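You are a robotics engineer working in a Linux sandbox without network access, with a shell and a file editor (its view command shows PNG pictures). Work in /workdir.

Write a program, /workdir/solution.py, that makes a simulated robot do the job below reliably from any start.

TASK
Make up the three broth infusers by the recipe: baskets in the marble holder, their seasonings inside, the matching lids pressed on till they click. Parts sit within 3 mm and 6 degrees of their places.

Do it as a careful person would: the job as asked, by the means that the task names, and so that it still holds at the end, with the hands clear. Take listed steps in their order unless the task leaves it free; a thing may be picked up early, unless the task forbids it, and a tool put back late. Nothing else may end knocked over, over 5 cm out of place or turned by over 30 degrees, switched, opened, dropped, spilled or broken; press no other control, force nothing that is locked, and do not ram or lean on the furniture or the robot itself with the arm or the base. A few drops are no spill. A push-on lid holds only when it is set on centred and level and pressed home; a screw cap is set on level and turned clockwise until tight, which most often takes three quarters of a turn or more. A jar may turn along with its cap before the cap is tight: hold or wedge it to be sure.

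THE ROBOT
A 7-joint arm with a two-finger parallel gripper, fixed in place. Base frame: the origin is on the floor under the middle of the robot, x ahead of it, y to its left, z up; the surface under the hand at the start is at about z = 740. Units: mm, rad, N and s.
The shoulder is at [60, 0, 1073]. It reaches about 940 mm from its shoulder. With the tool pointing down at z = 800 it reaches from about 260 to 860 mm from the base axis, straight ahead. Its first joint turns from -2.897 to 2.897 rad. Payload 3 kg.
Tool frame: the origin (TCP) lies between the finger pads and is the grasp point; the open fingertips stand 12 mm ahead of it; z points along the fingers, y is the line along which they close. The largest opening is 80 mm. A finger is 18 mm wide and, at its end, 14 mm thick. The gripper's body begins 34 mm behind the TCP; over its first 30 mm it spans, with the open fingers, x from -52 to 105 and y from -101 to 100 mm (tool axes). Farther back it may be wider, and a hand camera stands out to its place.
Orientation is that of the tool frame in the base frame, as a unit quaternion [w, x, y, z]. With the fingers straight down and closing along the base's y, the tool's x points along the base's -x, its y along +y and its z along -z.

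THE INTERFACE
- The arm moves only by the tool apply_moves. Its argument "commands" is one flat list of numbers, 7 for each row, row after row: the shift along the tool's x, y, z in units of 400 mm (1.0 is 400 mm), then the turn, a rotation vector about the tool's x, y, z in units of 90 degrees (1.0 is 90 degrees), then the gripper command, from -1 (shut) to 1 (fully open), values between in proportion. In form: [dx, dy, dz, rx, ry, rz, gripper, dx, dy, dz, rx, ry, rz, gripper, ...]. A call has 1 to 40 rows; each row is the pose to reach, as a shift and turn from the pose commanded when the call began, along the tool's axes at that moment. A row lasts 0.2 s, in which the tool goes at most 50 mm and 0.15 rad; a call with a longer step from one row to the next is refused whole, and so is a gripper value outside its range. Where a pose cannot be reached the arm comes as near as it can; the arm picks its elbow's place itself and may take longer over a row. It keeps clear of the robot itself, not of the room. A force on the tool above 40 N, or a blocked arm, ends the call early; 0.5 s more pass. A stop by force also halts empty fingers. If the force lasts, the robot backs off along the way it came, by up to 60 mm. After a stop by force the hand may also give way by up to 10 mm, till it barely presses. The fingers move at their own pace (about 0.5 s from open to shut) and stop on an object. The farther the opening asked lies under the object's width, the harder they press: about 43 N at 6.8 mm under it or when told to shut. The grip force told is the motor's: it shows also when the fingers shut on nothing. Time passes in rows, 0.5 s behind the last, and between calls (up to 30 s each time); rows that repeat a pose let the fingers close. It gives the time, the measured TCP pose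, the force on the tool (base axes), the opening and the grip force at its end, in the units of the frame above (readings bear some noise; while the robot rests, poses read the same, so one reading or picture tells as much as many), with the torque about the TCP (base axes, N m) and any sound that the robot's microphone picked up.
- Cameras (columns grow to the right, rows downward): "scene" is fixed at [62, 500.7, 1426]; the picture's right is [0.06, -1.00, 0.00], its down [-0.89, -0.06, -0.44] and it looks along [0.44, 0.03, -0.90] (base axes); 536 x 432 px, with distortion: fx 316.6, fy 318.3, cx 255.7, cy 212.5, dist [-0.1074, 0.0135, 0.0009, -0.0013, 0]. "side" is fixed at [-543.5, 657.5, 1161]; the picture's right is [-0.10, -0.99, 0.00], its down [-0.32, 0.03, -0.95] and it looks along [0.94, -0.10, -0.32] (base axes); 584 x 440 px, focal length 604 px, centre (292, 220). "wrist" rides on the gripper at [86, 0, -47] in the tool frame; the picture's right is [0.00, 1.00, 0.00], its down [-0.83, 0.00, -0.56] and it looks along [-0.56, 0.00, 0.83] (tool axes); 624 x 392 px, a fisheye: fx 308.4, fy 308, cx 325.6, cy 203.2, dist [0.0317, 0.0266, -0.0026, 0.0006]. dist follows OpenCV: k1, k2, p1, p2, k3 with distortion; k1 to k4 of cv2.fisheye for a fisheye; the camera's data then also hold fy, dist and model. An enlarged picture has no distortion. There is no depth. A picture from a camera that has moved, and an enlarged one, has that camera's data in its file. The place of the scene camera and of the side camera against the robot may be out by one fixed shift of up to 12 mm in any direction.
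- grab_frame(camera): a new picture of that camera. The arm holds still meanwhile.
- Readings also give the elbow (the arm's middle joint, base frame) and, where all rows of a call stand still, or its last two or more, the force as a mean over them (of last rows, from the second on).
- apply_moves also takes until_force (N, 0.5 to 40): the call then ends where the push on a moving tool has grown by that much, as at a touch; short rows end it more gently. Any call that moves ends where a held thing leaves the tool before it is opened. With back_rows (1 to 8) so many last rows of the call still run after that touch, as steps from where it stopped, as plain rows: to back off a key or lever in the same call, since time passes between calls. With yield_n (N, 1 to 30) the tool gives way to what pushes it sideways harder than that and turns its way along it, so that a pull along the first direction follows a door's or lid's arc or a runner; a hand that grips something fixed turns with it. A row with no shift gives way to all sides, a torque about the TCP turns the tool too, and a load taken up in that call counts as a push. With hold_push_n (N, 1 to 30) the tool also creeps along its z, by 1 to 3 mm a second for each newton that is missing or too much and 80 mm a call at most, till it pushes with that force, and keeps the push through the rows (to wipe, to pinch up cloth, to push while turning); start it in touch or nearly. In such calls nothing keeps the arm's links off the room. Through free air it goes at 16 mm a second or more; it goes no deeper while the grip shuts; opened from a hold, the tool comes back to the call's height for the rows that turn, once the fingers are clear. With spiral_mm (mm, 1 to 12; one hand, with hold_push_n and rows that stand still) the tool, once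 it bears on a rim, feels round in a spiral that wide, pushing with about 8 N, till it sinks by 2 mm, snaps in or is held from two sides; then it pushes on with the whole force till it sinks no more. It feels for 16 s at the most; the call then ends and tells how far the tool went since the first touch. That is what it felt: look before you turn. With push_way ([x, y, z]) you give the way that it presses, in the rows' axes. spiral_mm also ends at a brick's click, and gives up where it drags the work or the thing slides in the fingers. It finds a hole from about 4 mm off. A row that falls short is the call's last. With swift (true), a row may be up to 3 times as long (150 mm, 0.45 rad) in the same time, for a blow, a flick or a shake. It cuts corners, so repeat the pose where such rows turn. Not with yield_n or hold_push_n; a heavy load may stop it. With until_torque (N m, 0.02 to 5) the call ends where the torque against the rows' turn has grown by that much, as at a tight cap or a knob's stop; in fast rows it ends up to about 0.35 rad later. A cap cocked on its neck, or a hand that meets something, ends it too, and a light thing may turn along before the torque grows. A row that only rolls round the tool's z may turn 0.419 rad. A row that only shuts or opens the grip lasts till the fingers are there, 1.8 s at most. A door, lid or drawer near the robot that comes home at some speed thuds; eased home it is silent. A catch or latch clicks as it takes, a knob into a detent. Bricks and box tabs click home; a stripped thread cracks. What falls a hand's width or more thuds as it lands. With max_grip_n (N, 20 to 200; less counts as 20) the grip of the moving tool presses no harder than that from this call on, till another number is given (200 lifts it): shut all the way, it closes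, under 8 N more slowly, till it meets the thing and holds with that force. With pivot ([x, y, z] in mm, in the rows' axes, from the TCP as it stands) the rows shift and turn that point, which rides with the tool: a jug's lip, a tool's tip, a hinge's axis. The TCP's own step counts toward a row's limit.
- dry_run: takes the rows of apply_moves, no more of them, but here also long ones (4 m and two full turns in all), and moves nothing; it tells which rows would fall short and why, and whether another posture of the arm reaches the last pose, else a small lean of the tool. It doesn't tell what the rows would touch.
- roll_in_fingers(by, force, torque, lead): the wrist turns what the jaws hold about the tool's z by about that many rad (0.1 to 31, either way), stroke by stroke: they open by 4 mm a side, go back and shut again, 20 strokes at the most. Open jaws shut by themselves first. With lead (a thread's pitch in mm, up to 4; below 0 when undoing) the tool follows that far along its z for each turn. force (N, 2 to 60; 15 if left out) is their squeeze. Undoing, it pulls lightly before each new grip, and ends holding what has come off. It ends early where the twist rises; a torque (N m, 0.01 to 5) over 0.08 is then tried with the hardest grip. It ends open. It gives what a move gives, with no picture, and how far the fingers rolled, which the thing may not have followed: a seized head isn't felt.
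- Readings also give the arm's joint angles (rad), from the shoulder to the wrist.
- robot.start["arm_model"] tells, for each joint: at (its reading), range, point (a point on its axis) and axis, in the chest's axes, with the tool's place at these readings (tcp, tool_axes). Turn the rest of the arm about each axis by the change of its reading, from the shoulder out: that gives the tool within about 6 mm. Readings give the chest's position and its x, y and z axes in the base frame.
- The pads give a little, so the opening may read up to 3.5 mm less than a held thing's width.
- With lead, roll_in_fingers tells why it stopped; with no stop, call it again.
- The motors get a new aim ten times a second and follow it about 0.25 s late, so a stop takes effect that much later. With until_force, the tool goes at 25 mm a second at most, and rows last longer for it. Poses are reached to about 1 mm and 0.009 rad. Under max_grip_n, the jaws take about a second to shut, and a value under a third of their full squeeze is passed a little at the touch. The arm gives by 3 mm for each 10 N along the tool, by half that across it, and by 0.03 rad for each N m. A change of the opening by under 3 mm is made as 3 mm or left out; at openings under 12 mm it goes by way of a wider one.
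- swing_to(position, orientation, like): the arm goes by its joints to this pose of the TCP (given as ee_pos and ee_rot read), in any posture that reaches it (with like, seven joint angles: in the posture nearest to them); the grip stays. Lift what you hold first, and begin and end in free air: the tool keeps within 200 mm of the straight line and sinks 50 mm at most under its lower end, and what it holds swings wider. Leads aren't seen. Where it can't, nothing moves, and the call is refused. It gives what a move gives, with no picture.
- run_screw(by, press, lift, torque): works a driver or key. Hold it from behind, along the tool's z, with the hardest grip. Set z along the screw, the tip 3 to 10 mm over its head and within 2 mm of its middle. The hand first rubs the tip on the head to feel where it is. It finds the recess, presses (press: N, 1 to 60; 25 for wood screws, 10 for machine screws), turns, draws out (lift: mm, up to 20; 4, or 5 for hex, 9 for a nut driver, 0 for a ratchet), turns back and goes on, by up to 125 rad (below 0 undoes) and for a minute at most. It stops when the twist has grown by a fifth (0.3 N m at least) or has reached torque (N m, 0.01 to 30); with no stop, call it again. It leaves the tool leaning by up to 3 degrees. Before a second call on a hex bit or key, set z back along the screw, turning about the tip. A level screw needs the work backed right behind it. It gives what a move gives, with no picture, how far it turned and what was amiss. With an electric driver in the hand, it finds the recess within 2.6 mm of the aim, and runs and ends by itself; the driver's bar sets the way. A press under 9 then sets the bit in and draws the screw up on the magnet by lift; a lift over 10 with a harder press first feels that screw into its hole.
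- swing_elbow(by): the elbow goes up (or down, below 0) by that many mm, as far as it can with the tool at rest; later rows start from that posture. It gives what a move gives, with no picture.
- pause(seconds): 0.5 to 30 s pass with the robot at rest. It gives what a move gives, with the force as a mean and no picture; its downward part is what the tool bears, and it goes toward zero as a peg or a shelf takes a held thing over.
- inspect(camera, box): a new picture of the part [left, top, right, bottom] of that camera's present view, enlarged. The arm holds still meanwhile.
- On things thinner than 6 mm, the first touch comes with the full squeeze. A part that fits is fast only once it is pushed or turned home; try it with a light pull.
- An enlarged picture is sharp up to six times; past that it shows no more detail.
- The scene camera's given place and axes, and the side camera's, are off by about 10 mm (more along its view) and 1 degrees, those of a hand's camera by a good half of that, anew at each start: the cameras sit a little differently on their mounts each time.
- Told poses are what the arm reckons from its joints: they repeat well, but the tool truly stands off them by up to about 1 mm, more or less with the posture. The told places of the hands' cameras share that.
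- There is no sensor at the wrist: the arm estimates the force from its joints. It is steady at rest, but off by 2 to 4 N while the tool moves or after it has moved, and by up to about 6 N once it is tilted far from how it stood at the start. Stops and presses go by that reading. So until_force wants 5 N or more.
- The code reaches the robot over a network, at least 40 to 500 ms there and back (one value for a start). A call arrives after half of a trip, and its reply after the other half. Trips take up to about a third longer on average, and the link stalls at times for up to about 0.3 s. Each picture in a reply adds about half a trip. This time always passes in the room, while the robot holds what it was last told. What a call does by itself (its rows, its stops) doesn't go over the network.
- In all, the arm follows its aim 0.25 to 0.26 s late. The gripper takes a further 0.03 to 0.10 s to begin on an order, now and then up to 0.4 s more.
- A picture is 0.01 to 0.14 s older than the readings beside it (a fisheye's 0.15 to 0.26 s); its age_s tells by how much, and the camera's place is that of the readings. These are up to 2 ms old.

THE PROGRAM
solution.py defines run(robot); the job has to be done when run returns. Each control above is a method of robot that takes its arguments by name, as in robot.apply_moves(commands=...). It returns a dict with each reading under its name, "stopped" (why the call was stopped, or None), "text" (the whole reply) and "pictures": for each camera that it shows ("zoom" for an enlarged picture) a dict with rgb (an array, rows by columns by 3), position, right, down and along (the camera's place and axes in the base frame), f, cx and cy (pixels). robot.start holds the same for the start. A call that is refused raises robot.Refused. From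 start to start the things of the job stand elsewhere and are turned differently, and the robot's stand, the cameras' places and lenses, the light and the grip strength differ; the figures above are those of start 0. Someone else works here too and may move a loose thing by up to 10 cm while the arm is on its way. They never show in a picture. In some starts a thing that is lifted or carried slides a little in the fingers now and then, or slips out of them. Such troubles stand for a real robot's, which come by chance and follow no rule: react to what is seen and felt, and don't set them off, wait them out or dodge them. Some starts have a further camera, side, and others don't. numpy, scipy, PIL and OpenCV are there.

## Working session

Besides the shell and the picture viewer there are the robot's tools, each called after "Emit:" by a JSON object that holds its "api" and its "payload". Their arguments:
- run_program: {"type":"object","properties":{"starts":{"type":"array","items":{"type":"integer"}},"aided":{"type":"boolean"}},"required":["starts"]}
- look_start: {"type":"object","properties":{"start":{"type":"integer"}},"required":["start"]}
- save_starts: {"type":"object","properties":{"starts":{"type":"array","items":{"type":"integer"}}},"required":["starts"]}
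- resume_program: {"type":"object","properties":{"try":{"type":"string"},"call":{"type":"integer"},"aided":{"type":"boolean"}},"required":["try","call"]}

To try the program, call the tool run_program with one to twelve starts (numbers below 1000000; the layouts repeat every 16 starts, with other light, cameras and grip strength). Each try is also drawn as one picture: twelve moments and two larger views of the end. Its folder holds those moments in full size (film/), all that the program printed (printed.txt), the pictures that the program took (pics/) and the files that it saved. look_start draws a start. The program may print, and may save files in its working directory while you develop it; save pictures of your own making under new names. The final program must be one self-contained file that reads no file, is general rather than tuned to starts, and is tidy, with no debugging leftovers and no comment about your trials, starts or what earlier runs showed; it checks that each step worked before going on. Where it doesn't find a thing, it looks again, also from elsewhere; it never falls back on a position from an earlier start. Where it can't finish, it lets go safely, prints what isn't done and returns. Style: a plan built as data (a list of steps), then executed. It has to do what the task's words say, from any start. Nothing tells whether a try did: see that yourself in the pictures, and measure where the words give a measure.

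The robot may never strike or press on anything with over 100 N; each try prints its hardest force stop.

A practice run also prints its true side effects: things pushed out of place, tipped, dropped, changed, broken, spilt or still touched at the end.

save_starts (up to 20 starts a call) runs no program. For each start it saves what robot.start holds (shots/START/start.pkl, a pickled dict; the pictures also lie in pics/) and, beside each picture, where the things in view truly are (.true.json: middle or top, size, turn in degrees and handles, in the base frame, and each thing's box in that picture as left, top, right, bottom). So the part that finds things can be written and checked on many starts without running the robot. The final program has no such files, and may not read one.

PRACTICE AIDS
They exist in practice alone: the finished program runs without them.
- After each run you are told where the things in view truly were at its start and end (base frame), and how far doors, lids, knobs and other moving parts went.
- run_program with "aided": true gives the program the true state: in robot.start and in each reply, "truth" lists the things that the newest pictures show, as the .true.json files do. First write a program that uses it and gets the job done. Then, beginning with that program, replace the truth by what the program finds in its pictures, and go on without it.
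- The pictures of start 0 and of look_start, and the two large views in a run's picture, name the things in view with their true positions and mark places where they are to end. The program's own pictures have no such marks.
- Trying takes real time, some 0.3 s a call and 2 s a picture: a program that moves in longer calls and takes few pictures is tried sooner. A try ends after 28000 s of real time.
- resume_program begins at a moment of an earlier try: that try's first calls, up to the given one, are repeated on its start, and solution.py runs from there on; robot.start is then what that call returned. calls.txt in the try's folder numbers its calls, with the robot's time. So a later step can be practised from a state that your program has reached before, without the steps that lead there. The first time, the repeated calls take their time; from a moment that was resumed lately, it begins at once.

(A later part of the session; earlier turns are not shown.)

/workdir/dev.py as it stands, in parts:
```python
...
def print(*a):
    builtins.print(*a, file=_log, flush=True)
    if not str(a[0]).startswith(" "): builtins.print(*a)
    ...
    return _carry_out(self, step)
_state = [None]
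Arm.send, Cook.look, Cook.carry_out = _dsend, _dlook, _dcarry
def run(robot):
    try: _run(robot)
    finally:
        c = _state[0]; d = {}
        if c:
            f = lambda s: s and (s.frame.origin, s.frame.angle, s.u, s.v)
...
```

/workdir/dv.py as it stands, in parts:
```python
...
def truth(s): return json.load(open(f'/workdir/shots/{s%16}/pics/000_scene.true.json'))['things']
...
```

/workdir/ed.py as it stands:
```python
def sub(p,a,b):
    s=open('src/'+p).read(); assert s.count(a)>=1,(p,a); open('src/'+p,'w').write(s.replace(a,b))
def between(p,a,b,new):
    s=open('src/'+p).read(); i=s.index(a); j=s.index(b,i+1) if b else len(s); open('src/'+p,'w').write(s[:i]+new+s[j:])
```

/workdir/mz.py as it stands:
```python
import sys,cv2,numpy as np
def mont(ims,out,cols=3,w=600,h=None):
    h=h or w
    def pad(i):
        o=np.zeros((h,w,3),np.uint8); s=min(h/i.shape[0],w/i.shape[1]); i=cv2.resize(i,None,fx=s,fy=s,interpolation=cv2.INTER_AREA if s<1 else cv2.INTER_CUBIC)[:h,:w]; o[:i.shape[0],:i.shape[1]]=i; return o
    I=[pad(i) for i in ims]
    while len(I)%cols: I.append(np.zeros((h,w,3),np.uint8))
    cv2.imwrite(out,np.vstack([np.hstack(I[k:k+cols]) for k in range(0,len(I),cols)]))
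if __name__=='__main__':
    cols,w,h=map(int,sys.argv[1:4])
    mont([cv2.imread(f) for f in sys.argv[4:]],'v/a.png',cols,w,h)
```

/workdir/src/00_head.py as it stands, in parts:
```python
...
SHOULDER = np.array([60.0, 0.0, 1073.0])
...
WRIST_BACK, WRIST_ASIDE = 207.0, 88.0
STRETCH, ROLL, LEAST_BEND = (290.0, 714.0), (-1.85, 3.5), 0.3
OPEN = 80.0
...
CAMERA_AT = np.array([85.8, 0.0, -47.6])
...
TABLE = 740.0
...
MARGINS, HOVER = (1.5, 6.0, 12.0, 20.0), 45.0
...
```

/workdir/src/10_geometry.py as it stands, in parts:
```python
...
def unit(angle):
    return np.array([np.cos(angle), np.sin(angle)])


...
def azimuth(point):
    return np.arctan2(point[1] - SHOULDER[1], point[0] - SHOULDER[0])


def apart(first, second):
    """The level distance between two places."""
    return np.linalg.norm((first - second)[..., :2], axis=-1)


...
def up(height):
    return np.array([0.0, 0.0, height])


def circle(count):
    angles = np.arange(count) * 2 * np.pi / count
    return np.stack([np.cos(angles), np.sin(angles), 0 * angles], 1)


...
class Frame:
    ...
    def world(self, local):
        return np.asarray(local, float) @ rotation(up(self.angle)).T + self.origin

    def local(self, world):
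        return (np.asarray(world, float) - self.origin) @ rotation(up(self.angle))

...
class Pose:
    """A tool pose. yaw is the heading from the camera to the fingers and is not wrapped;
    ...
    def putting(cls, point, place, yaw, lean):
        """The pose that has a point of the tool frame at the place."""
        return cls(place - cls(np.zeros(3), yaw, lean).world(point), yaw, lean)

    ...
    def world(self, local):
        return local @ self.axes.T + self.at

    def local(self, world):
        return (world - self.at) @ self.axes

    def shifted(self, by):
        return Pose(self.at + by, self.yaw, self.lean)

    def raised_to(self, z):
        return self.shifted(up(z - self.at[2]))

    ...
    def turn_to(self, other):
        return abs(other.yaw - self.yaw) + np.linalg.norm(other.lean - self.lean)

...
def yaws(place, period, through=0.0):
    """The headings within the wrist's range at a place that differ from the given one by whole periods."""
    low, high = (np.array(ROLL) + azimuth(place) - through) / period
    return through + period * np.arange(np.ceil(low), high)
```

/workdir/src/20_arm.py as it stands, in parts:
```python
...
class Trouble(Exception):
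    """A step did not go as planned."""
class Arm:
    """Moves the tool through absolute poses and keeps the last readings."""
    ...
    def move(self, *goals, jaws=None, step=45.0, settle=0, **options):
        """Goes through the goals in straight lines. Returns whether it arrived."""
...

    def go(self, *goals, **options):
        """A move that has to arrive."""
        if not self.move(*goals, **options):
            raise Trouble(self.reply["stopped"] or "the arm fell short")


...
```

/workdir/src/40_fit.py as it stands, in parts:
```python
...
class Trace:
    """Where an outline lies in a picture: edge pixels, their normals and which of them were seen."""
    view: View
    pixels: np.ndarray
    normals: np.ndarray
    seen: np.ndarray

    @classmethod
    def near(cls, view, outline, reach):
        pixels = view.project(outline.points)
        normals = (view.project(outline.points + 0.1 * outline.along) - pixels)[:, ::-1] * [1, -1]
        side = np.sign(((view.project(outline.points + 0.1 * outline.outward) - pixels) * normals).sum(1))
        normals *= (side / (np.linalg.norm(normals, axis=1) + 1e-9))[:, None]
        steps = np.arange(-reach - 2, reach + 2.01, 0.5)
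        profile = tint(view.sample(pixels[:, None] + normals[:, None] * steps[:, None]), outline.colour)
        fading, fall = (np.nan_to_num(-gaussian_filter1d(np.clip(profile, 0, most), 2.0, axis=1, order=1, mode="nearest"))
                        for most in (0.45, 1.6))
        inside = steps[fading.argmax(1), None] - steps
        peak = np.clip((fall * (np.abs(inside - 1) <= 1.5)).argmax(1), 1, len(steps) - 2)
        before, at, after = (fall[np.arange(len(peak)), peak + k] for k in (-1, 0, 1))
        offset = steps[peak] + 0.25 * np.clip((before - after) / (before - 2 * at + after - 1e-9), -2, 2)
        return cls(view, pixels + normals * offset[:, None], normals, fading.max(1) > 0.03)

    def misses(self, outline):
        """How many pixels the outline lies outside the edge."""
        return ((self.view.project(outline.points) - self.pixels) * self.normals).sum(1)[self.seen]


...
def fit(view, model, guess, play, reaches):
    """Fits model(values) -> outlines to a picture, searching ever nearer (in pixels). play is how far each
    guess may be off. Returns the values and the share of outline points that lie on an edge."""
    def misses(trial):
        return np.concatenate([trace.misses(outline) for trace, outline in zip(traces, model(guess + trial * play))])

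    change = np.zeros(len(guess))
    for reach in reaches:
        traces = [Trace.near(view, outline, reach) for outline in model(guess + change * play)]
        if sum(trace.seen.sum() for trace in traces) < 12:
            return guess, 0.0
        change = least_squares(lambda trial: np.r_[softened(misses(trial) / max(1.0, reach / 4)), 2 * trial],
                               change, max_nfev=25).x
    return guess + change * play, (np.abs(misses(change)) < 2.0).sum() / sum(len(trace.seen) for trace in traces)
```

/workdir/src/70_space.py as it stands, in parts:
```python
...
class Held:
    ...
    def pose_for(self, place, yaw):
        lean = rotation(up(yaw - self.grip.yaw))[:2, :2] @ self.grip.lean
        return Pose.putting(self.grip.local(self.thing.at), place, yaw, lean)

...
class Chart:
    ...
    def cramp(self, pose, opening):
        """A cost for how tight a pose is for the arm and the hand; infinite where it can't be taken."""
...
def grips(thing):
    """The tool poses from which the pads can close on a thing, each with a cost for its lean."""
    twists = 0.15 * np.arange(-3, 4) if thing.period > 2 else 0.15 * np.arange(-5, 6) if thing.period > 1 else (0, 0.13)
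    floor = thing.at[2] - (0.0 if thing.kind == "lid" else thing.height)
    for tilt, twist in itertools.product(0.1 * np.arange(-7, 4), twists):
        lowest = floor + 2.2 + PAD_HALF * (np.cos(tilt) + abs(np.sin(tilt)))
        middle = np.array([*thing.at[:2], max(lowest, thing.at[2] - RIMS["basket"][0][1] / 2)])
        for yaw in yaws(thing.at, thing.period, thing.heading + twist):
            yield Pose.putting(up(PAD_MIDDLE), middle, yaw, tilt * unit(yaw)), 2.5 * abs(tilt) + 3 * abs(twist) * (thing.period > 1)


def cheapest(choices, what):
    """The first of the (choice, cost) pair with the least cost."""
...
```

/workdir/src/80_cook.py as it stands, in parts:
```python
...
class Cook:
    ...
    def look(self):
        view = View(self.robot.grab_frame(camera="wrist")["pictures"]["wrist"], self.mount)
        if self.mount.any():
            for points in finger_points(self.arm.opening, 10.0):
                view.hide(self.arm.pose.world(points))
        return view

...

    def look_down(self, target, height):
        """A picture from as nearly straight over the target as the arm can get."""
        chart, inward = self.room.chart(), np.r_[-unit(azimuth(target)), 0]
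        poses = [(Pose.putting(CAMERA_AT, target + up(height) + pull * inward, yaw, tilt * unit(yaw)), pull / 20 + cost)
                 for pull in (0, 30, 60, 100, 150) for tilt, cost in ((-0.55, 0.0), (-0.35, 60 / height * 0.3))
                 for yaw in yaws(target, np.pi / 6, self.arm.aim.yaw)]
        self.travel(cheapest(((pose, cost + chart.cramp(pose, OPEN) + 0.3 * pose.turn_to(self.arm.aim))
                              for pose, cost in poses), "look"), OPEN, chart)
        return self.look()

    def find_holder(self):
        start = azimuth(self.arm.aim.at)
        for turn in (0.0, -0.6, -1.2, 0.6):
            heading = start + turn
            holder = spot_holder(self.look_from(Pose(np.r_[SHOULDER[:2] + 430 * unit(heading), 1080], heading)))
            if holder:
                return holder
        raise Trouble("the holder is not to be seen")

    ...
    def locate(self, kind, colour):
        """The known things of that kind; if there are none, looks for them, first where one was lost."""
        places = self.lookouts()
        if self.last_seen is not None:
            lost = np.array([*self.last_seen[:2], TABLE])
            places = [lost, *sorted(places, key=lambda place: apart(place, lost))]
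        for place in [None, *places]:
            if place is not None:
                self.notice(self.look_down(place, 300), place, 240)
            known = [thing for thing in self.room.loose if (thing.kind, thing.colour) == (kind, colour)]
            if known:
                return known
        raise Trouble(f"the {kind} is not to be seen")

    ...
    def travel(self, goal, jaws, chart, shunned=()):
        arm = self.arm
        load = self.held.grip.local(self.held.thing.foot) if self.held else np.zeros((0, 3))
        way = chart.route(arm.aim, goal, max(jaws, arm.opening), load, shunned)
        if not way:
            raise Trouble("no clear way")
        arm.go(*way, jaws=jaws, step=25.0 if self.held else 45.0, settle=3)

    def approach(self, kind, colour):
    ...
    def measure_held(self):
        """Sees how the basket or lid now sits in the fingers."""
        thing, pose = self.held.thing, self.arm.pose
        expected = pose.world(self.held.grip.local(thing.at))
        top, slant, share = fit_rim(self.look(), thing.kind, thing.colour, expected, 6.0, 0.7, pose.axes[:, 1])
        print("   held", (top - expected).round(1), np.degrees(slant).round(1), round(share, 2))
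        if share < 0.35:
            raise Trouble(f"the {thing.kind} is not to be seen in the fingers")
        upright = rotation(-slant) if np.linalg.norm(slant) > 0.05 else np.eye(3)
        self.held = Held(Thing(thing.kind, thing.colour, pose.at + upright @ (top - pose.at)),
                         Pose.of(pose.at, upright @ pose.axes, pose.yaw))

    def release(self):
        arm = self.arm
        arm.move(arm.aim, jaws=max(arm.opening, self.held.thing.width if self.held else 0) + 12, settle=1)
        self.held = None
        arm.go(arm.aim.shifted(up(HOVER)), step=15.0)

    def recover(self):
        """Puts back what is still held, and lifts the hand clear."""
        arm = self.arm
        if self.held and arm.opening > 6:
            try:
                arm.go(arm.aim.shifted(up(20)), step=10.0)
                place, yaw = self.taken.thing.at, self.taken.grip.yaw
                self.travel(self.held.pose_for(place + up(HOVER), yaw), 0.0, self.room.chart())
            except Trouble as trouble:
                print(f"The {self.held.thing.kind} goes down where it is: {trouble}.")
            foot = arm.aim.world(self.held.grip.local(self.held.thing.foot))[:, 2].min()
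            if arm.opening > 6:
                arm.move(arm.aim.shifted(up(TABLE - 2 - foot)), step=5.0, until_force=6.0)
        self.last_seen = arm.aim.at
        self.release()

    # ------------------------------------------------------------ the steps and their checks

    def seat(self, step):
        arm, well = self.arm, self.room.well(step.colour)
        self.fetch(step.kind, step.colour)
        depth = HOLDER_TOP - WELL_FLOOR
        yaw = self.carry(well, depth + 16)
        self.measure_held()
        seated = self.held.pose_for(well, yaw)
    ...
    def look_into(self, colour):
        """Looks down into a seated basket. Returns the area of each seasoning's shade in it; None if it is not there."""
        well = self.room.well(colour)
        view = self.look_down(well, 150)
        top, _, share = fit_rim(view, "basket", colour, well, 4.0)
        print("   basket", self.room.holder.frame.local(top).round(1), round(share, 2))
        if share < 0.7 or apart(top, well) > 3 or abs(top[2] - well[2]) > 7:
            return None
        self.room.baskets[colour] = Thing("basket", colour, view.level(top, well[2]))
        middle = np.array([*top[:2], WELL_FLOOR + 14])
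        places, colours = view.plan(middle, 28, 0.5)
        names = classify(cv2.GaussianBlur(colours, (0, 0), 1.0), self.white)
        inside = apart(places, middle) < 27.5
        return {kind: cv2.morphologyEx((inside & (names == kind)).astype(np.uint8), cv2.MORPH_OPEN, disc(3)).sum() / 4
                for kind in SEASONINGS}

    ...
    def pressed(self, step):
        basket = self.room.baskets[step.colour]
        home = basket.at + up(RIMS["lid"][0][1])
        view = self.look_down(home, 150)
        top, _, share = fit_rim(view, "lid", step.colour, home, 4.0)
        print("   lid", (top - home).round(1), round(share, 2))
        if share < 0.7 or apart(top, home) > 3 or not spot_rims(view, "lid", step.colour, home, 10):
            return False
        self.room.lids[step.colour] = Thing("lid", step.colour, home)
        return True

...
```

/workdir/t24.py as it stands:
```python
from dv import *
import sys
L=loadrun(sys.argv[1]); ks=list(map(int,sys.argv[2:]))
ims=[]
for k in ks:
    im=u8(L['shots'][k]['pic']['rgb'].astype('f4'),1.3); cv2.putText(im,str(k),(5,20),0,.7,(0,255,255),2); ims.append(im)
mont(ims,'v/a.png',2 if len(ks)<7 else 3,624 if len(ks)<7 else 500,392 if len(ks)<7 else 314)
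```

Emit:
{"api": "run_program", "payload": {"starts": [0]}}

```text
start 0: the program ran to its end; ended at 141 s after 80 calls; force stops 0; side effects: none; picture: runs/011_start0/film.png
truly, at the start (base frame, mm): yellow infuser basket middle [595.0, 444.0, 767.0], turned -42.0 degrees; bouillon cube middle [227.0, 835.0, 759.0], turned -78.0 degrees; ginger chunk middle [205.0, 753.0, 760.0], turned -65.0 degrees; lime chunk middle [184.0, 671.0, 761.0], turned -52.0 degrees; spring onion chunk middle [72.0, 744.0, 760.0], turned -39.0 degrees; red infuser basket middle [674.0, 530.0, 767.0], turned -40.0 degrees; bouillon cube middle [257.0, 784.0, 759.0], turned -76.0 degrees; small peeled clove middle [123.0, 774.0, 760.0], turned -63.0 degrees; lemongrass chunk middle [132.0, 641.0, 759.0], turned -50.0 degrees; red cherry pepper middle [236.0, 701.0, 760.0], turned -37.0 degrees; green infuser basket middle [412.0, 410.0, 767.0], turned -74.0 degrees; bouillon cube middle [288.0, 732.0, 759.0], turned -74.0 degrees; carrot chunk middle [154.0, 723.0, 759.0], turned -61.0 degrees; mushroom cap middle [102.0, 692.0, 760.0], turned -48.0 degrees; small shallot middle [175.0, 805.0, 760.0], turned -85.0 degrees; yellow infuser lid middle [761.0, 466.0, 755.0], turned -21.0 degrees
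truly, at the end (base frame, mm): yellow infuser basket middle [595.0, 444.0, 767.0], turned -42.0 degrees; bouillon cube middle [227.0, 835.0, 759.0], turned -78.0 degrees; ginger chunk middle [205.0, 753.0, 760.0], turned -65.0 degrees; lime chunk middle [184.0, 671.0, 761.0], turned -52.0 degrees; spring onion chunk middle [72.0, 744.0, 760.0], turned -39.0 degrees; red infuser basket middle [753.0, 582.0, 767.0], turned -39.0 degrees; bouillon cube middle [257.0, 784.0, 759.0], turned -76.0 degrees; small peeled clove middle [123.0, 774.0, 760.0], turned -63.0 degrees; lemongrass chunk middle [132.0, 641.0, 759.0], turned -50.0 degrees; red cherry pepper middle [236.0, 701.0, 760.0], turned -37.0 degrees; green infuser basket middle [500.0, 526.0, 777.0], turned -74.0 degrees; bouillon cube middle [288.0, 732.0, 759.0], turned -74.0 degrees; carrot chunk middle [154.0, 723.0, 759.0], turned -61.0 degrees; mushroom cap middle [102.0, 692.0, 760.0], turned -48.0 degrees; small shallot middle [175.0, 805.0, 760.0], turned -85.0 degrees; yellow infuser lid middle [761.0, 466.0, 755.0], turned -21.0 degrees
Could not seat the basket of the red infuser: the basket is not to be seen.
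Could not seat the basket of the red infuser: no room to grip the basket.
Could not seat the basket of the red infuser: no room to grip the basket.
Could not seat the basket of the red infuser: no room to grip the basket.
Could not seat the basket of the red infuser: no room to grip the basket.
Not done: seat the basket of the red infuser.
Not done: seat the basket of the yellow infuser.
Not done: add the cube of the green infuser.
Not done: add the cube of the red infuser.
Not done: add the cube of the yellow infuser.
Not done: add the spring onion of the yellow infuser.
Not done: add the lime of the yellow infuser.
Not done: add the ginger of the yellow infuser.
Not done: add the chilli of the red infuser.
Not done: add the lemongrass of the red infuser.
Not done: add the garlic of the red infuser.
Not done: add the shallot of the green infuser.
Not done: add the mushroom of the green infuser.
Not done: add the carrot of the green infuser.
Not done: press the lid of the green infuser.
Not done: press the lid of the red infuser.
Not done: press the lid of the yellow infuser.
```

```bash
cd /workdir && sed -n 23,200p runs/011_start0/log.txt | cut -c1-150 | grep -v "^  [0-9]* t.* j0" | head -60; python t24.py 011_start0 14 15 16 17 18 19
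```

```text
  == seat the basket of the green infuser cpu 19
  23 t52 13 {} j76 [411.  410.3 837.4] err [0.  0.2 0.1] y2.93 l0.00 o75.9 g0 [ 2. -1.  1.] [ 0.4  0.4  0.4  2.2 -0.3  0.5 -2.7]
  24 look 11
  25 t54 2 {} j76 [411.5 410.9 817.3] err [-0.2  0.3  0. ] y2.93 l0.00 o75.9 g0 [ 2.  0. -0.] [ 0.4  0.5  0.4  2.2 -0.4  0.5 -2.7]
  26 t56 7 {'until_force': 8.0} j76 [411.6 410.5 792.1] err [-0.1 -0.1 -0.1] y2.93 l0.00 o75.9 g0 [ 0. -2.  1.] [ 0.4  0.5  0.4  2.2 -0.4  0.5 -2.6]
  30 look 12
   held [ 0.1 -0.2 -0.8] [ 0.3 -0.4 -0. ] 0.64
   seat dz [-0.   0.2 -0.9]
  33 t66 2 {} j71 [499.8 526.3 802.1] err [-0.1  0.1  3.1] y2.92 l0.00 o70.2 g0 [ 2. -1.  0.] [ 0.6  0.8  0.4  1.6 -0.4  0.8 -2.7]
  34 t67 3 {} j71 [499.6 526.2 843.8] err [-0.3  0.  -0.2] y2.92 l0.00 o70.2 g0 [ 0. -2. -1.] [ 0.5  0.7  0.4  1.6 -0.4  0.8 -2.7]
  35 t70 10 {} j80 [435.7 517.9 881.4] err [-0.6  0.2  0.5] y2.33 l0.35 o80.1 g0 [ 1. -3. -1.] [ 0.8  0.5  0.1  2.  -0.7  0.5 -1.8]
  36 look 13
   basket [91.6 -0.5 35.7] 0.95
  == seat the basket of the red infuser cpu 21
  37 t73 10 {} j76 [672.6 529.3 837.1] err [ 0.2 -0.  -0.1] y3.21 l0.20 o75.9 g0 [ 2. -2. -1.] [ 0.5  1.1  0.4  1.1 -0.5  0.9 -3. ]
  38 look 14
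  39 t75 7 {} j80 [627.2 484.4 965.5] err [-0.2  0.1 -0.4] y3.22 l0.35 o80.1 g0 [ 2. -1. -0.] [ 0.3  0.6  0.5  1.6 -0.4  0.6 -3. ]
  40 look 15
  41 t78 5 {} j80 [622.5 397.  965.8] err [-0.4 -0.2 -0.1] y3.31 l0.35 o80.1 g0 [ 1.  1. -2.] [ 0.1  0.5  0.6  1.9 -0.3  0.5 -3.1]
  42 look 16
  43 t81 9 {} j80 [471.4 291.4 965.6] err [-0.5 -0.2 -0.3] y2.79 l0.35 o80.1 g0 [ 2. -1.  2.] [ 0.1 -0.1  0.5  2.6 -0.3  0.3 -2.5]
  44 look 17
  45 t84 7 {} j80 [634.3 227.8 965.6] err [-0.3 -0.2 -0.3] y3.03 l0.35 o80.1 g0 [ 0.  0. -1.] [-0.   0.2  0.4  2.2 -0.3  0.4 -2.8]
  46 look 18
  47 t88 13 {} j80 [252.1 454.3 966.2] err [-0.6  0.1  0.3] y2.23 l0.35 o80.1 g0 [ 0.  1. -1.] [ 0.4 -0.1  0.8  2.5 -0.4  0.5 -1.8]
  48 look 19
  49 t93 14 {} j80 [316.1 257.4 954.7] err [ 0.1 -0.1  0.1] y1.57 l0.55 o80.1 g0 [-1.  1. -0.] [ 0.2 -0.4  0.8  2.8 -0.3  0.8 -1.2]
  50 look 20
  51 t97 15 {} j80 [133.4 733.9 954.1] err [-0.3 -0.2 -0.5] y1.93 l0.55 o80.1 g0 [ 2. -1. -2.] [ 1.   0.9  0.9  1.4 -1.3  1.3 -1.3]
  52 look 21
  53 t101 8 {} j80 [  6.4 550.3 954.5] err [-0.1  0.1 -0.1] y1.74 l0.55 o80.1 g0 [ 0. -0. -1.] [ 0.7  0.4  1.2  2.1 -1.1  1.2 -0.9]
  54 look 22
  55 t104 9 {} j80 [ -9.3 797.  954.6] err [ 0.1 -0.3  0. ] y2.27 l0.55 o80.1 g0 [ 1.  0. -0.] [ 1.2  1.   0.9  1.3 -1.4  1.1 -1.6]
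  56 look 23
Could not seat the basket of the red infuser: the basket is not to be seen.
  57 t107 2 {} j80 [ -9.3 797.  954.6] err [ 0.1 -0.3  0. ] y2.27 l0.55 o80.1 g0 [ 1.  0. -0.] [ 1.2  1.   0.9  1.3 -1.4  1.1 -1.6]
  58 t108 3 {} j80 [ -9.6 796.8 999.7] err [-0.2 -0.5  0.1] y2.27 l0.55 o80.1 g0 [ 0.  1. -1.] [ 1.2  1.   0.9  1.2 -1.3  1.2 -1.7]
  59 t109 5 {} j80 [-43.6 762.6 954.4] err [-0.1 -0.5 -0.2] y2.22 l0.55 o80.1 g0 [-0.  2. -0.] [ 1.1  0.9  0.9  1.4 -1.4  1.2 -1.5]
  60 look 24
  61 t112 5 {} j80 [ -9.7 796.6 954.8] err [-0.3 -0.7  0.2] y2.27 l0.55 o80.1 g0 [4. 0. 0.] [ 1.2  1.   0.9  1.3 -1.4  1.2 -1.6]
  62 look 25
  63 t116 7 {} j80 [146.1 711.7 954.6] err [-0.1 -0.7  0. ] y2.48 l0.55 o80.1 g0 [ 1.  1. -3.] [ 0.7  0.8  1.   1.8 -1.4  0.9 -1.6]
  64 look 26
  65 t119 8 {} j80 [ 19.  528.6 955.3] err [0.  0.  0.7] y2.28 l0.55 o80.1 g0 [ 1.  0. -1.] [ 0.3  0.3  1.4  2.4 -1.2  0.7 -1.3]
  66 look 27
  67 t123 10 {} j80 [268.6 425.  966.2] err [-0.7 -0.4  0.3] y2.81 l0.35 o80.1 g0 [ 1. -0.  0.] [-0.7  0.7  1.8  2.6 -1.3  0.8 -1.9]
  68 look 28
  69 t128 19 {} j80 [316.  257.  954.7] err [-0.  -0.5  0.1] y1.57 l0.55 o80.1 g0 [ 0. -1. -0.] [-1.1  0.5  2.2  2.7 -1.   1.2 -0.6]
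  70 look 29
  71 t131 8 {} j80 [499.6 342.5 954.6] err [-0.3  0.1  0. ] y1.69 l0.55 o80.1 g0 [-2. -1.  2.] [-1.3 -0.4  2.   2.2 -0.3  0.8 -1.4]
  72 look 30
Could not seat the basket of the red infuser: no room to grip the basket.
  73 t133 2 {} j80 [499.6 342.4 954.5] err [-0.3  0.  -0.1] y1.69 l0.55 o80.1 g0 [-2. -1.  2.] [-1.3 -0.4  2.   2.2 -0.3  0.8 -1.4]
  74 t134 3 {} j80 [499.5 342.6 999.3] err [-0.4  0.2 -0.3] y1.69 l0.55 o80.1 g0 [ 1. -1. -1.] [-1.2 -0.3  2.   2.2 -0.3  0.9 -1.4]
Could not seat the basket of the red infuser: no room to grip the basket.
  75 t135 2 {} j80 [499.7 342.  999.7] err [-0.2 -0.4  0.1] y1.69 l0.55 o80.1 g0 [-1. -0. -1.] [-1.2 -0.3  2.   2.2 -0.3  0.9 -1.4]
  76 t136 3 {} j80 [ 499.4  342.7 1045.1] err [-0.5  0.3  0.5] y1.69 l0.55 o80.1 g0 [ 0. -1. -1.] [-1.1 -0.2  1.9  2.1 -0.4  1.  -1.3]
Could not seat the basket of the red infuser: no room to grip the basket.
  77 t137 2 {} j80 [ 499.6  342.4 1045.1] err [-0.3  0.   0.5] y1.69 l0.55 o80.1 g0 [-0. -1. -0.] [-1.1 -0.2  1.9  2.1 -0.4  1.  -1.3]
  78 t138 3 {} j80 [ 499.3  342.3 1089.7] err [-0.6 -0.1  0.1] y1.69 l0.55 o80.1 g0 [ 2. -1.  1.] [-1.  -0.1  1.8  2.  -0.5  1.1 -1.3]
```

View /workdir/v/a.png

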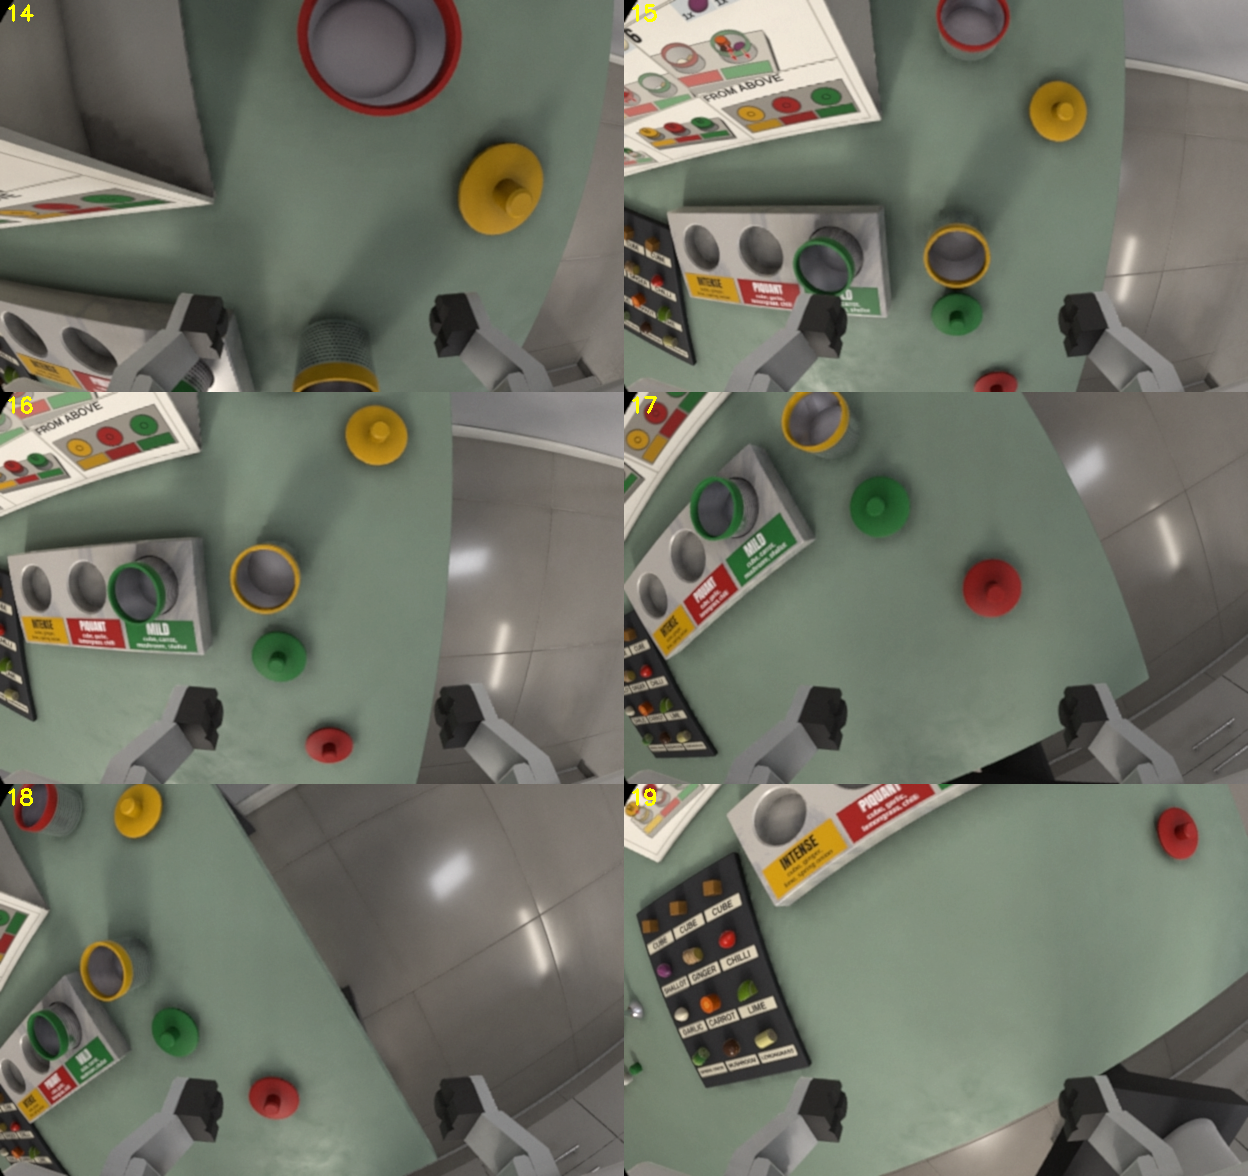

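```bash
cd /workdir && python - <<'E'
from dv import *
rng=np.random.default_rng(0); P={'basket':[], 'lid':[], 'food':[]}
for s in range(16):
    T=truth(s); r=lambda t: round(float(apart(np.array(t['centre']),SHOULDER)))
    b=[r(t) for t in T if 'basket' in t['name']]; l=[r(t) for t in T if 'lid' in t['name']]; f=sorted(r(t) for t in T if 'infuser' not in t['name'])
    print(s,b,l,f[-4:]); P['basket']+=b;P['lid']+=l;P['food']+=f
for k,v in P.items():
    v=np.repeat(v,2000); d=rng.uniform(40,100,len(v)); a=rng.uniform(0,6.283,len(v)); r=np.hypot(v+d*np.cos(a),d*np.sin(a))
    print(k,[(x,round((r>x).mean(),3)) for x in (850,870,890,910,930)])
E
cat ik.py | head -40
```

```text
0 [695, 811, 540] [842] [777, 808, 813, 852]
1 [667, 841, 492] [800] [804, 808, 829, 859]
2 [672, 861, 471] [845] [754, 791, 792, 833]
3 [689, 778, 472] [836] [779, 806, 814, 851]
4 [680, 763, 509] [834] [797, 831, 834, 874]
5 [671, 776, 551] [880] [787, 794, 814, 844]
6 [675, 799, 525] [863] [787, 801, 817, 850]
7 [677, 821, 490] [826] [773, 799, 807, 844]
8 [680, 850, 489] [820] [799, 803, 824, 854]
9 [686, 817, 498] [803] [783, 799, 814, 847]
10 [693, 847, 554] [782] [787, 797, 815, 847]
11 [677, 867, 537] [837] [775, 790, 808, 830]
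12 [678, 855, 538] [845] [785, 796, 814, 845]
13 [672, 756, 598] [879] [795, 826, 831, 870]
14 [674, 760, 466] [852] [789, 810, 822, 857]
15 [662, 806, 503] [811] [800, 806, 827, 853]
basket [(850, np.float64(0.101)), (870, np.float64(0.069)), (890, np.float64(0.044)), (910, np.float64(0.022)), (930, np.float64(0.008))]
lid [(850, np.float64(0.427)), (870, np.float64(0.315)), (890, np.float64(0.203)), (910, np.float64(0.11)), (930, np.float64(0.047))]
food [(850, np.float64(0.109)), (870, np.float64(0.066)), (890, np.float64(0.035)), (910, np.float64(0.015)), (930, np.float64(0.005))]
from dv import *
S=pickle.load(open('shots/0/start.pkl','rb')); M={k:np.array(v) for k,v in S['arm_model'].items()}
def fk(q):
    R=np.eye(3); t=np.zeros(3)
    for i in range(7):
        r=rotation(M['axis'][i]*(q[i]-M['at'][i])); p=M['point'][i]; t=t+R@(p-r@p); R=R@r
    return R@M['tcp']+t+[0,0,1072.9], R@M['tool_axes'].T
def ik(P,q3=0.0):
    az=azimuth(P.at)
    def res(x):
        q=np.r_[x[:2],q3,x[2:]]; p,R=fk(q); return np.r_[p-P.at,200*Rotation.from_matrix(R.T@P.axes).as_rotvec()]
    r=least_squares(res,[az,0.7,1.2,0,1.0,az-P.yaw]); return np.r_[r.x[:2],q3,r.x[2:]],np.abs(r.fun).max()
if __name__=='__main__':
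    for rad,z in ((850,768),(700,800)):
      for tilt in (-0.3,-0.6):
        for yaw in (-1.7,2.3,3.3):
            P=Pose(np.array([60+rad,0,z]),yaw,tilt*unit(yaw)); q,e=ik(P)
            if e<1: print(rad,tilt,yaw,q,'q7+yaw %.2f'%(q[6]+yaw),np.array(P.posture()))
```

```bash
cd /workdir && python - <<'E'
from ed import *
sub('40_fit.py','''    """Where an outline lies in a picture: edge pixels, their normals and which of them were seen."""''',
'''    """Where an outline lies in a picture: edge pixels, their normals, which of them were seen and how many could be."""''')
sub('40_fit.py','''    seen: np.ndarray

''','''    seen: np.ndarray
    in_view: int

''')
sub('40_fit.py','fading.max(1) > 0.03)','fading.max(1) > 0.03, np.isfinite(profile).all(1).sum())')
sub('40_fit.py','''    return guess + change * play, (np.abs(misses(change)) < 2.0).sum() / sum(len(trace.seen) for trace in traces)''',
'''    possible = sum(max(trace.in_view, 0.6 * len(trace.seen)) for trace in traces)
    return guess + change * play, min(1.0, (np.abs(misses(change)) < 2.0).sum() / possible)''')
sub('40_fit.py','the share of outline points that lie on an edge','the share of the outline in view that lies on an edge')
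sub('00_head.py','(290.0, 714.0)','(290.0, 717.5)')
sub('70_space.py','0.1 * np.arange(-7, 4)','0.1 * np.arange(-9, 4)')
sub('20_arm.py','''    def go(self''','''    def raise_elbow(self):
        """The elbow drifts sideways over many moves, which costs reach."""
        if abs(self.reply["joint angles"][2]) > 0.5:
            self.reply = self.robot.swing_elbow(by=200.0)

    def go(self''')
between('80_cook.py','    def look_down','    def find_holder','''    def look_down(self, target, height, tilts=(-0.55,)):
        """A picture from as nearly straight over the target as the arm can get."""
        chart, outward, choices = self.room.chart(), unit(azimuth(target)), []
        for pull, tilt, yaw in itertools.product(range(0, 240, 30), tilts, yaws(target, np.pi / 6, self.arm.aim.yaw)):
            pose = Pose.putting(CAMERA_AT, target + [*(-pull * outward), height], yaw, tilt * unit(yaw) + pull / height / 2 * outward)
            choices.append((pose, pull / 20 + chart.cramp(pose, OPEN) + 0.3 * pose.turn_to(self.arm.aim)))
        self.travel(cheapest(choices, "look"), OPEN, chart)
        return self.look()

''')
sub('80_cook.py','view = self.look_down(well, 150)','view = self.look_down(well, 150, (-0.55, -0.35))')
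sub('80_cook.py','view = self.look_down(home, 150)','view = self.look_down(home, 150, (-0.55, -0.35))')
sub('80_cook.py','''            places = [lost, *sorted(places, key=lambda place: apart(place, lost))]''','''            places = [lost, *(lost + 110 * circle(3)), *sorted(places, key=lambda place: apart(place, lost))]''')
sub('80_cook.py','self.look_down(place, 300), place, 240)','self.look_down(place, 370), place, 260)')
sub('80_cook.py','''            raise Trouble("no clear way")
''','''            raise Trouble("no clear way")
        arm.raise_elbow()
''')
between('80_cook.py','    def recover','    # ------------------------------------------------------------ the steps','''    def recover(self):
        """Puts back what is still held, and lifts the hand clear."""
        arm = self.arm
        if self.held and arm.opening > 6:
            try:
                arm.go(arm.aim.shifted(up(20)), step=10.0)
                place, yaw = self.taken.thing.at, self.taken.grip.yaw
                self.travel(self.held.pose_for(place + up(HOVER), yaw), 0.0, self.room.chart())
            except Trouble as trouble:
                print(f"The {self.held.thing.kind} goes down where it is: {trouble}.")
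            foot = arm.aim.world(self.held.grip.local(self.held.thing.foot))[:, 2].min()
            if arm.opening > 6:
                arm.move(arm.aim.shifted(up(TABLE - 2 - foot)), step=5.0, until_force=6.0)
        if self.held:
            self.last_seen = arm.aim.at
            self.release()
        arm.move(arm.aim.raised_to(max(arm.aim.at[2], TABLE + 100)), step=15.0)

''')
sub('80_cook.py','if share < 0.35:','if share < 0.5:')
s=open('dev.py').read()
s=s.replace('_state = [None]','''_state = [None]
_elbow = Arm.raise_elbow
def _delbow(self):
    r0 = self.reply; _elbow(self); r = self.reply
    if r is not r0:
        _n[0] += 1; print(" ", _n[0], "elbow", f"t{r['time']:.0f}", np.round(r["ee_pos"] - np.array(r0["ee_pos"]), 1), np.round(r0["elbow"]), np.round(r["elbow"]), np.round(r["joint angles"], 1), r["stopped"])
Arm.raise_elbow = _delbow''')
open('dev.py','w').write(s)
E
./build.sh
```

```text
(no output)
```

Emit:
{"api": "run_program", "payload": {"starts": [0]}}

```text
start 0: the program ran to its end; ended at 503 s after 281 calls; force stops 0; side effects: inf mushroom broken; picture: runs/012_start0/film.png
truly, at the start (base frame, mm): yellow infuser basket middle [595.0, 444.0, 767.0], turned -42.0 degrees; bouillon cube middle [227.0, 835.0, 759.0], turned -78.0 degrees; ginger chunk middle [205.0, 753.0, 760.0], turned -65.0 degrees; lime chunk middle [184.0, 671.0, 761.0], turned -52.0 degrees; spring onion chunk middle [72.0, 744.0, 760.0], turned -39.0 degrees; red infuser basket middle [674.0, 530.0, 767.0], turned -40.0 degrees; bouillon cube middle [257.0, 784.0, 759.0], turned -76.0 degrees; small peeled clove middle [123.0, 774.0, 760.0], turned -63.0 degrees; lemongrass chunk middle [132.0, 641.0, 759.0], turned -50.0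 degrees; red cherry pepper middle [236.0, 701.0, 760.0], turned -37.0 degrees; green infuser basket middle [412.0, 410.0, 767.0], turned -74.0 degrees; bouillon cube middle [288.0, 732.0, 759.0], turned -74.0 degrees; carrot chunk middle [154.0, 723.0, 759.0], turned -61.0 degrees; mushroom cap middle [102.0, 692.0, 760.0], turned -48.0 degrees; small shallot middle [175.0, 805.0, 760.0], turned -85.0 degrees; yellow infuser lid middle [761.0, 466.0, 755.0], turned -21.0 degrees
truly, at the end (base frame, mm): yellow infuser basket middle [370.0, 656.0, 777.0], turned -42.0 degrees; bouillon cube middle [382.0, 654.0, 761.0], turned -149.0 degrees; ginger chunk middle [373.0, 665.0, 774.0], turned -142.0 degrees; lime chunk middle [366.0, 669.0, 759.0], turned 20.0 degrees; spring onion chunk middle [358.0, 642.0, 764.0], turned -71.0 degrees; red infuser basket middle [435.0, 590.0, 777.0], turned -40.0 degrees; bouillon cube middle [446.0, 591.0, 761.0], turned -42.0 degrees; small peeled clove middle [429.0, 607.0, 763.0], turned -178.0 degrees; lemongrass chunk middle [424.0, 588.0, 761.0], turned -125.0 degrees; red cherry pepper middle [437.0, 577.0, 764.0], turned 24.0 degrees; green infuser basket middle [500.0, 526.0, 777.0], turned -74.0 degrees; bouillon cube middle [512.0, 526.0, 761.0], turned -68.0 degrees; carrot chunk middle [503.0, 542.0, 764.0], turned -17.0 degrees; mushroom cap middle [500.0, 509.0, 762.0], turned 72.0 degrees; small shallot middle [485.0, 531.0, 762.0], turned -62.0 degrees; yellow infuser lid middle [761.0, 467.0, 755.0], turned -26.0 degrees
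Could not press the lid of the yellow infuser: the lid is not to be seen in the fingers.
```

```bash
cd /workdir && grep -E "==|^   |max_grip|elbow|Could|until_force': (25|10)" runs/012_start0/log.txt | sed -e 's/stopped in row.*/STOP/; s/np.float64//g' | cut -c1-150 | sed -n 1,110p
```

```text
  == seat the basket of the green infuser cpu 19
  27 t56 1 {'max_grip_n': 40.0} j0 [412.  410.9 792.6] err [-0.1  0.3  0.4] y2.41 l0.00 o56.7 g43 [ 1. -2.  1.] [ 0.3  0.5  0.5  2.2 -0.5  0.5 -2. ]
  29 elbow t59 [0.2 0.  0. ] [ 239.   97. 1329.] [ 218.  116. 1334.] [ 0.5  0.4  0.4  2.2 -0.3  0.5 -2.2] None
   held [-0.3  0.1 -0.9] [ 0.1 -0.6 -0. ] 0.88
  33 t65 8 {'until_force': 10.0} j0 [500.1 526.5 802.5] err [-0.2  0.4  3.4] y2.40 l0.00 o56.7 g42 [-0. -4.  9.] [ 0.6  0.8  0.3  1.6 -0.3  0.8 -2.2]
   seat dz [-0.2  0.4 -0.6]
   basket [91.3 -0.2 35.7] 0.95
  == seat the basket of the red infuser cpu 20
  42 t77 1 {'max_grip_n': 40.0} j0 [671.9 529.6 792.2] err [-0.6 -0.2  0. ] y3.21 l0.20 o57.0 g43 [2. 2. 1.] [ 0.5  1.2  0.4  1.  -0.5  0.8 -3. ]
   held [ 0.4  0.8 -0.6] [ 0.1 -0.1  0. ] 1.0
  47 t87 8 {'until_force': 10.0} j0 [434.3 590.2 802.5] err [0.3 0.3 3.7] y2.92 l0.20 o57.0 g43 [ 0. -3.  2.] [ 0.6  0.8  0.4  1.7 -0.6  0.5 -2.5] STO
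   seat dz [ 0.3  0.3 -0.3]
   basket [ 0.1 -0.2 35.6] 0.94
  == seat the basket of the yellow infuser cpu 21
  56 t100 1 {'max_grip_n': 40.0} j0 [594.6 444.7 792. ] err [-0.9 -0.3 -0.2] y2.71 l0.00 o56.4 g43 [ 2. -1.  1.] [ 0.4  0.9  0.3  1.6 -0.4  0.8 -2.5]
   held [ 1.2  0.7 -0.2] [ 0.4 -1.3 -0. ] 0.85
  61 t111 8 {'until_force': 10.0} j0 [369.2 655.9 802.2] err [0.7 0.5 3.8] y2.27 l0.00 o56.4 g43 [1. 0. 2.] [ 0.8  0.9  0.4  1.4 -0.4  0.9 -2.1] STOP
   seat dz [ 0.7  0.5 -0.2]
   basket [-92.2  -0.1  35.9] 0.93
  == add the cube of the green infuser cpu 22
  70 t123 1 {'max_grip_n': 20.0} j0 [284.8 731.7 767.7] err [-1.2 -0.3  0.7] y2.09 l0.10 o13.2 g21 [2. 0. 1.] [ 1.1  1.1  0.3  1.1 -0.5  0.9 -1.8]
   basket [91.5 -0.2 35.6] 0.95
   inside {}
  == add the cube of the red infuser cpu 23
  82 elbow t144 [-0.5  0.1  0.5] [ 205.  288. 1125.] [ 176.  298. 1141.] [ 1.1  1.1  0.3  1.1 -0.3  0.8 -3.3] None
  87 t153 1 {'max_grip_n': 20.0} j0 [254.6 782.4 768.4] err [-0.8 -0.8  0.1] y2.13 l0.30 o13.5 g17 [ 2. -1.  1.] [ 1.4  1.2 -0.1  0.9 -0.2  0.9 -1.9]
   basket [ 0.1 -0.3 35.5] 0.94
   inside {'mushroom': (51.75)}
  == add the cube of the yellow infuser cpu 25
  99 t175 1 {'max_grip_n': 20.0} j0 [225.3 833.2 769.5] err [-0.7 -0.4  0.7] y3.35 l0.40 o13.5 g21 [ 2.  1. -1.] [ 1.2  1.3  0.4  0.9 -0.4  0.6 -3.3]
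   basket [-92.1   0.   35.9] 0.93
   inside {'mushroom': (76.0)}
  == add the spring onion of the yellow infuser cpu 26
  119 t212 1 {'max_grip_n': 20.0} j0 [ 69.6 744.4 768.7] err [-0.6 -0.6  1.7] y0.90 l0.10 o14.1 g20 [-0. -0.  1.] [ 1.6  1.  -0.   1.3  0.2  0.8 -1. ]
   basket [-92.2  -0.3  35.6] 0.93
   inside {'spring onion': (134.75), 'mushroom': (60.25)}
  == add the lime of the yellow infuser cpu 30
  131 t231 1 {'max_grip_n': 20.0} j0 [182.  669.7 767.2] err [-0.6 -0.6  1. ] y2.43 l0.00 o16.2 g20 [ 0. -1.  1.] [ 1.3  0.8  0.1  1.6 -0.2  0.7 -2.3]
   basket [-92.   -0.1  35.5] 0.92
   inside {'lime': (76.5), 'spring onion': (138.75), 'mushroom': (8.25)}
  == add the ginger of the yellow infuser cpu 31
  143 t251 1 {'max_grip_n': 20.0} j0 [204.4 753.3 766.4] err [-0.4 -0.6  0.2] y0.61 l0.00 o16.5 g20 [ 1. -1.  0.] [ 1.5  1.1 -0.2  1.1  0.2  1.  -0.7]
   basket [-91.6  -0.3  35.5] 0.93
   inside {'spring onion': (120.75), 'mushroom': (513.5)}
  == add the chilli of the red infuser cpu 32
  155 t271 1 {'max_grip_n': 20.0} j0 [234.8 701.2 768.2] err [-0.8 -0.3  0.5] y1.29 l0.20 o15.6 g21 [-2. -1.  1.] [ 1.5  1.  -0.2  1.3 -0.   0.9 -1.2]
   basket [ 0.2 -0.3 35.7] 0.94
   inside {'chilli': (140.0), 'mushroom': (204.0)}
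  == add the lemongrass of the red infuser cpu 33
  167 t292 1 {'max_grip_n': 20.0} j0 [130.  640.6 767.5] err [-1.2 -0.8  1.3] y0.79 l0.00 o13.5 g21 [-1. -1.  1.] [ 1.6  0.8 -0.1  1.8  0.1  0.6 -0.9]
   basket [-0.2 -1.  35.6] 0.97
   inside {'chilli': (113.5), 'mushroom': (627.75)}
  == add the garlic of the red infuser cpu 33
  190 t341 1 {'max_grip_n': 20.0} j0 [121.2 773.5 767.9] err [-1.5 -0.9  1.7] y0.60 l0.00 o13.8 g19 [ 2. -0.  1.] [ 1.6  1.2 -0.2  1.   0.2  1.  -0.7]
  196 elbow t352 [ 0.1 -0.2 -0.4] [ 143.  268. 1240.] [ 154.  262. 1245.] [ 1.3  0.8 -0.4  1.5  0.4  0.9  0. ] None
   basket [-0.3 -0.9 35.8] 0.94
   inside {'chilli': (146.0), 'mushroom': (584.0)}
  == add the shallot of the green infuser cpu 39
  203 t367 1 {'max_grip_n': 20.0} j0 [173.7 804.2 769. ] err [-0.9 -0.3  1.3] y0.30 l0.20 o15.0 g17 [ 1. -1.  2.] [ 1.5  1.2 -0.1  1.   0.2  0.8 -0.4]
   basket [91.1 -0.8 35.5] 1.0
   inside {'cube': (8.25), 'mushroom': (45.0), 'shallot': (79.0)}
  == add the mushroom of the green infuser cpu 39
  215 t391 1 {'max_grip_n': 20.0} j0 [ 98.6 691.4 767.7] err [-1.1 -0.6  1.5] y-1.62 l0.00 o16.2 g18 [2. 0. 1.] [ 1.9  0.9 -0.4  1.6  0.5  0.8  1.3]
  221 elbow t404 [ 0.5 -0.3 -0.3] [ 159.  248. 1262.] [ 204.  212. 1275.] [ 1.   0.7 -0.2  1.7  0.1  0.8  0.9] None
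   basket [91.1 -0.6 35.5] 0.98
   inside {'mushroom': (124.75)}
  == add the carrot of the green infuser cpu 40
  228 t414 1 {'max_grip_n': 20.0} j0 [152.9 721.9 767.4] err [-1.2 -0.5  1.2] y-1.60 l0.00 o18.6 g17 [ 2. -2.  0.] [ 1.5  1.  -0.1  1.4  0.1  0.8  1.6
   basket [91.  -0.8 35.7] 0.98
   inside {'cube': (119.5), 'mushroom': (388.25)}
  == press the lid of the green infuser cpu 41
  240 t434 1 {'max_grip_n': 40.0} j0 [526.4 376.1 764.9] err [-1.7 -0.9  0.7] y-0.81 l0.00 o16.5 g42 [ 0. -2.  1.] [ 0.8  0.7 -0.2  2.   0.2  0.5  0.7
   held [ 1.9 -0.5 -0.4] [-0.3 -2.4  0. ] 0.78
   lid dz [-0.3 -0.4  1.7]
  246 t444 7 {'until_force': 25.0} j0 [497.5 527.  822.9] err [ 0.6  0.2 12.4] y-1.01 l0.00 o16.5 g43 [-2. -7. 22.] [ 1.   0.7 -0.1  1.6  0.1  0.8  0.
   lid dz [0.6 0.2 0.4]
   lid [ 0.5  0.1 -2. ] 0.97
  == press the lid of the red infuser cpu 42
  255 t456 1 {'max_grip_n': 40.0} j0 [476.  248.8 766.3] err [-1.3 -0.6  1.3] y-0.67 l0.10 o16.8 g43 [ 0. -2.  1.] [ 0.7  0.5 -0.1  2.3  0.3  0.4  0.4
   held [ 1.5 -0.4 -0.1] [-1.  -7.3  0. ] 0.92
   lid dz [0.2 0.2 4.4]
  261 t468 9 {'until_force': 25.0} j0 [435.  591.3 824.5] err [ 0.2  0.4 13.3] y-1.14 l0.23 o16.8 g43 [ 2. -1.  3.] [1.  0.8 0.  1.4 0.2 1.  1. ] hear
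   lid dz [0.2 0.4 1.3]
   lid [ 0.3 -0.3 -1.1] 0.9
  == press the lid of the yellow infuser cpu 43
  270 t480 1 {'max_grip_n': 40.0} j0 [758.2 464.8 766. ] err [-0.8 -0.6 -0.3] y-0.06 l0.30 o16.8 g44 [ 1. -2.  4.] [ 0.6  1.3 -0.   0.8  0.   0.7  0.1
   held [-1.4 -1.  -0.1] [ 3.7 -6.3 -0. ] 0.46
Could not press the lid of the yellow infuser: the lid is not to be seen in the fingers.
   lid [-0.8  0.5 -2.1] 0.9
```

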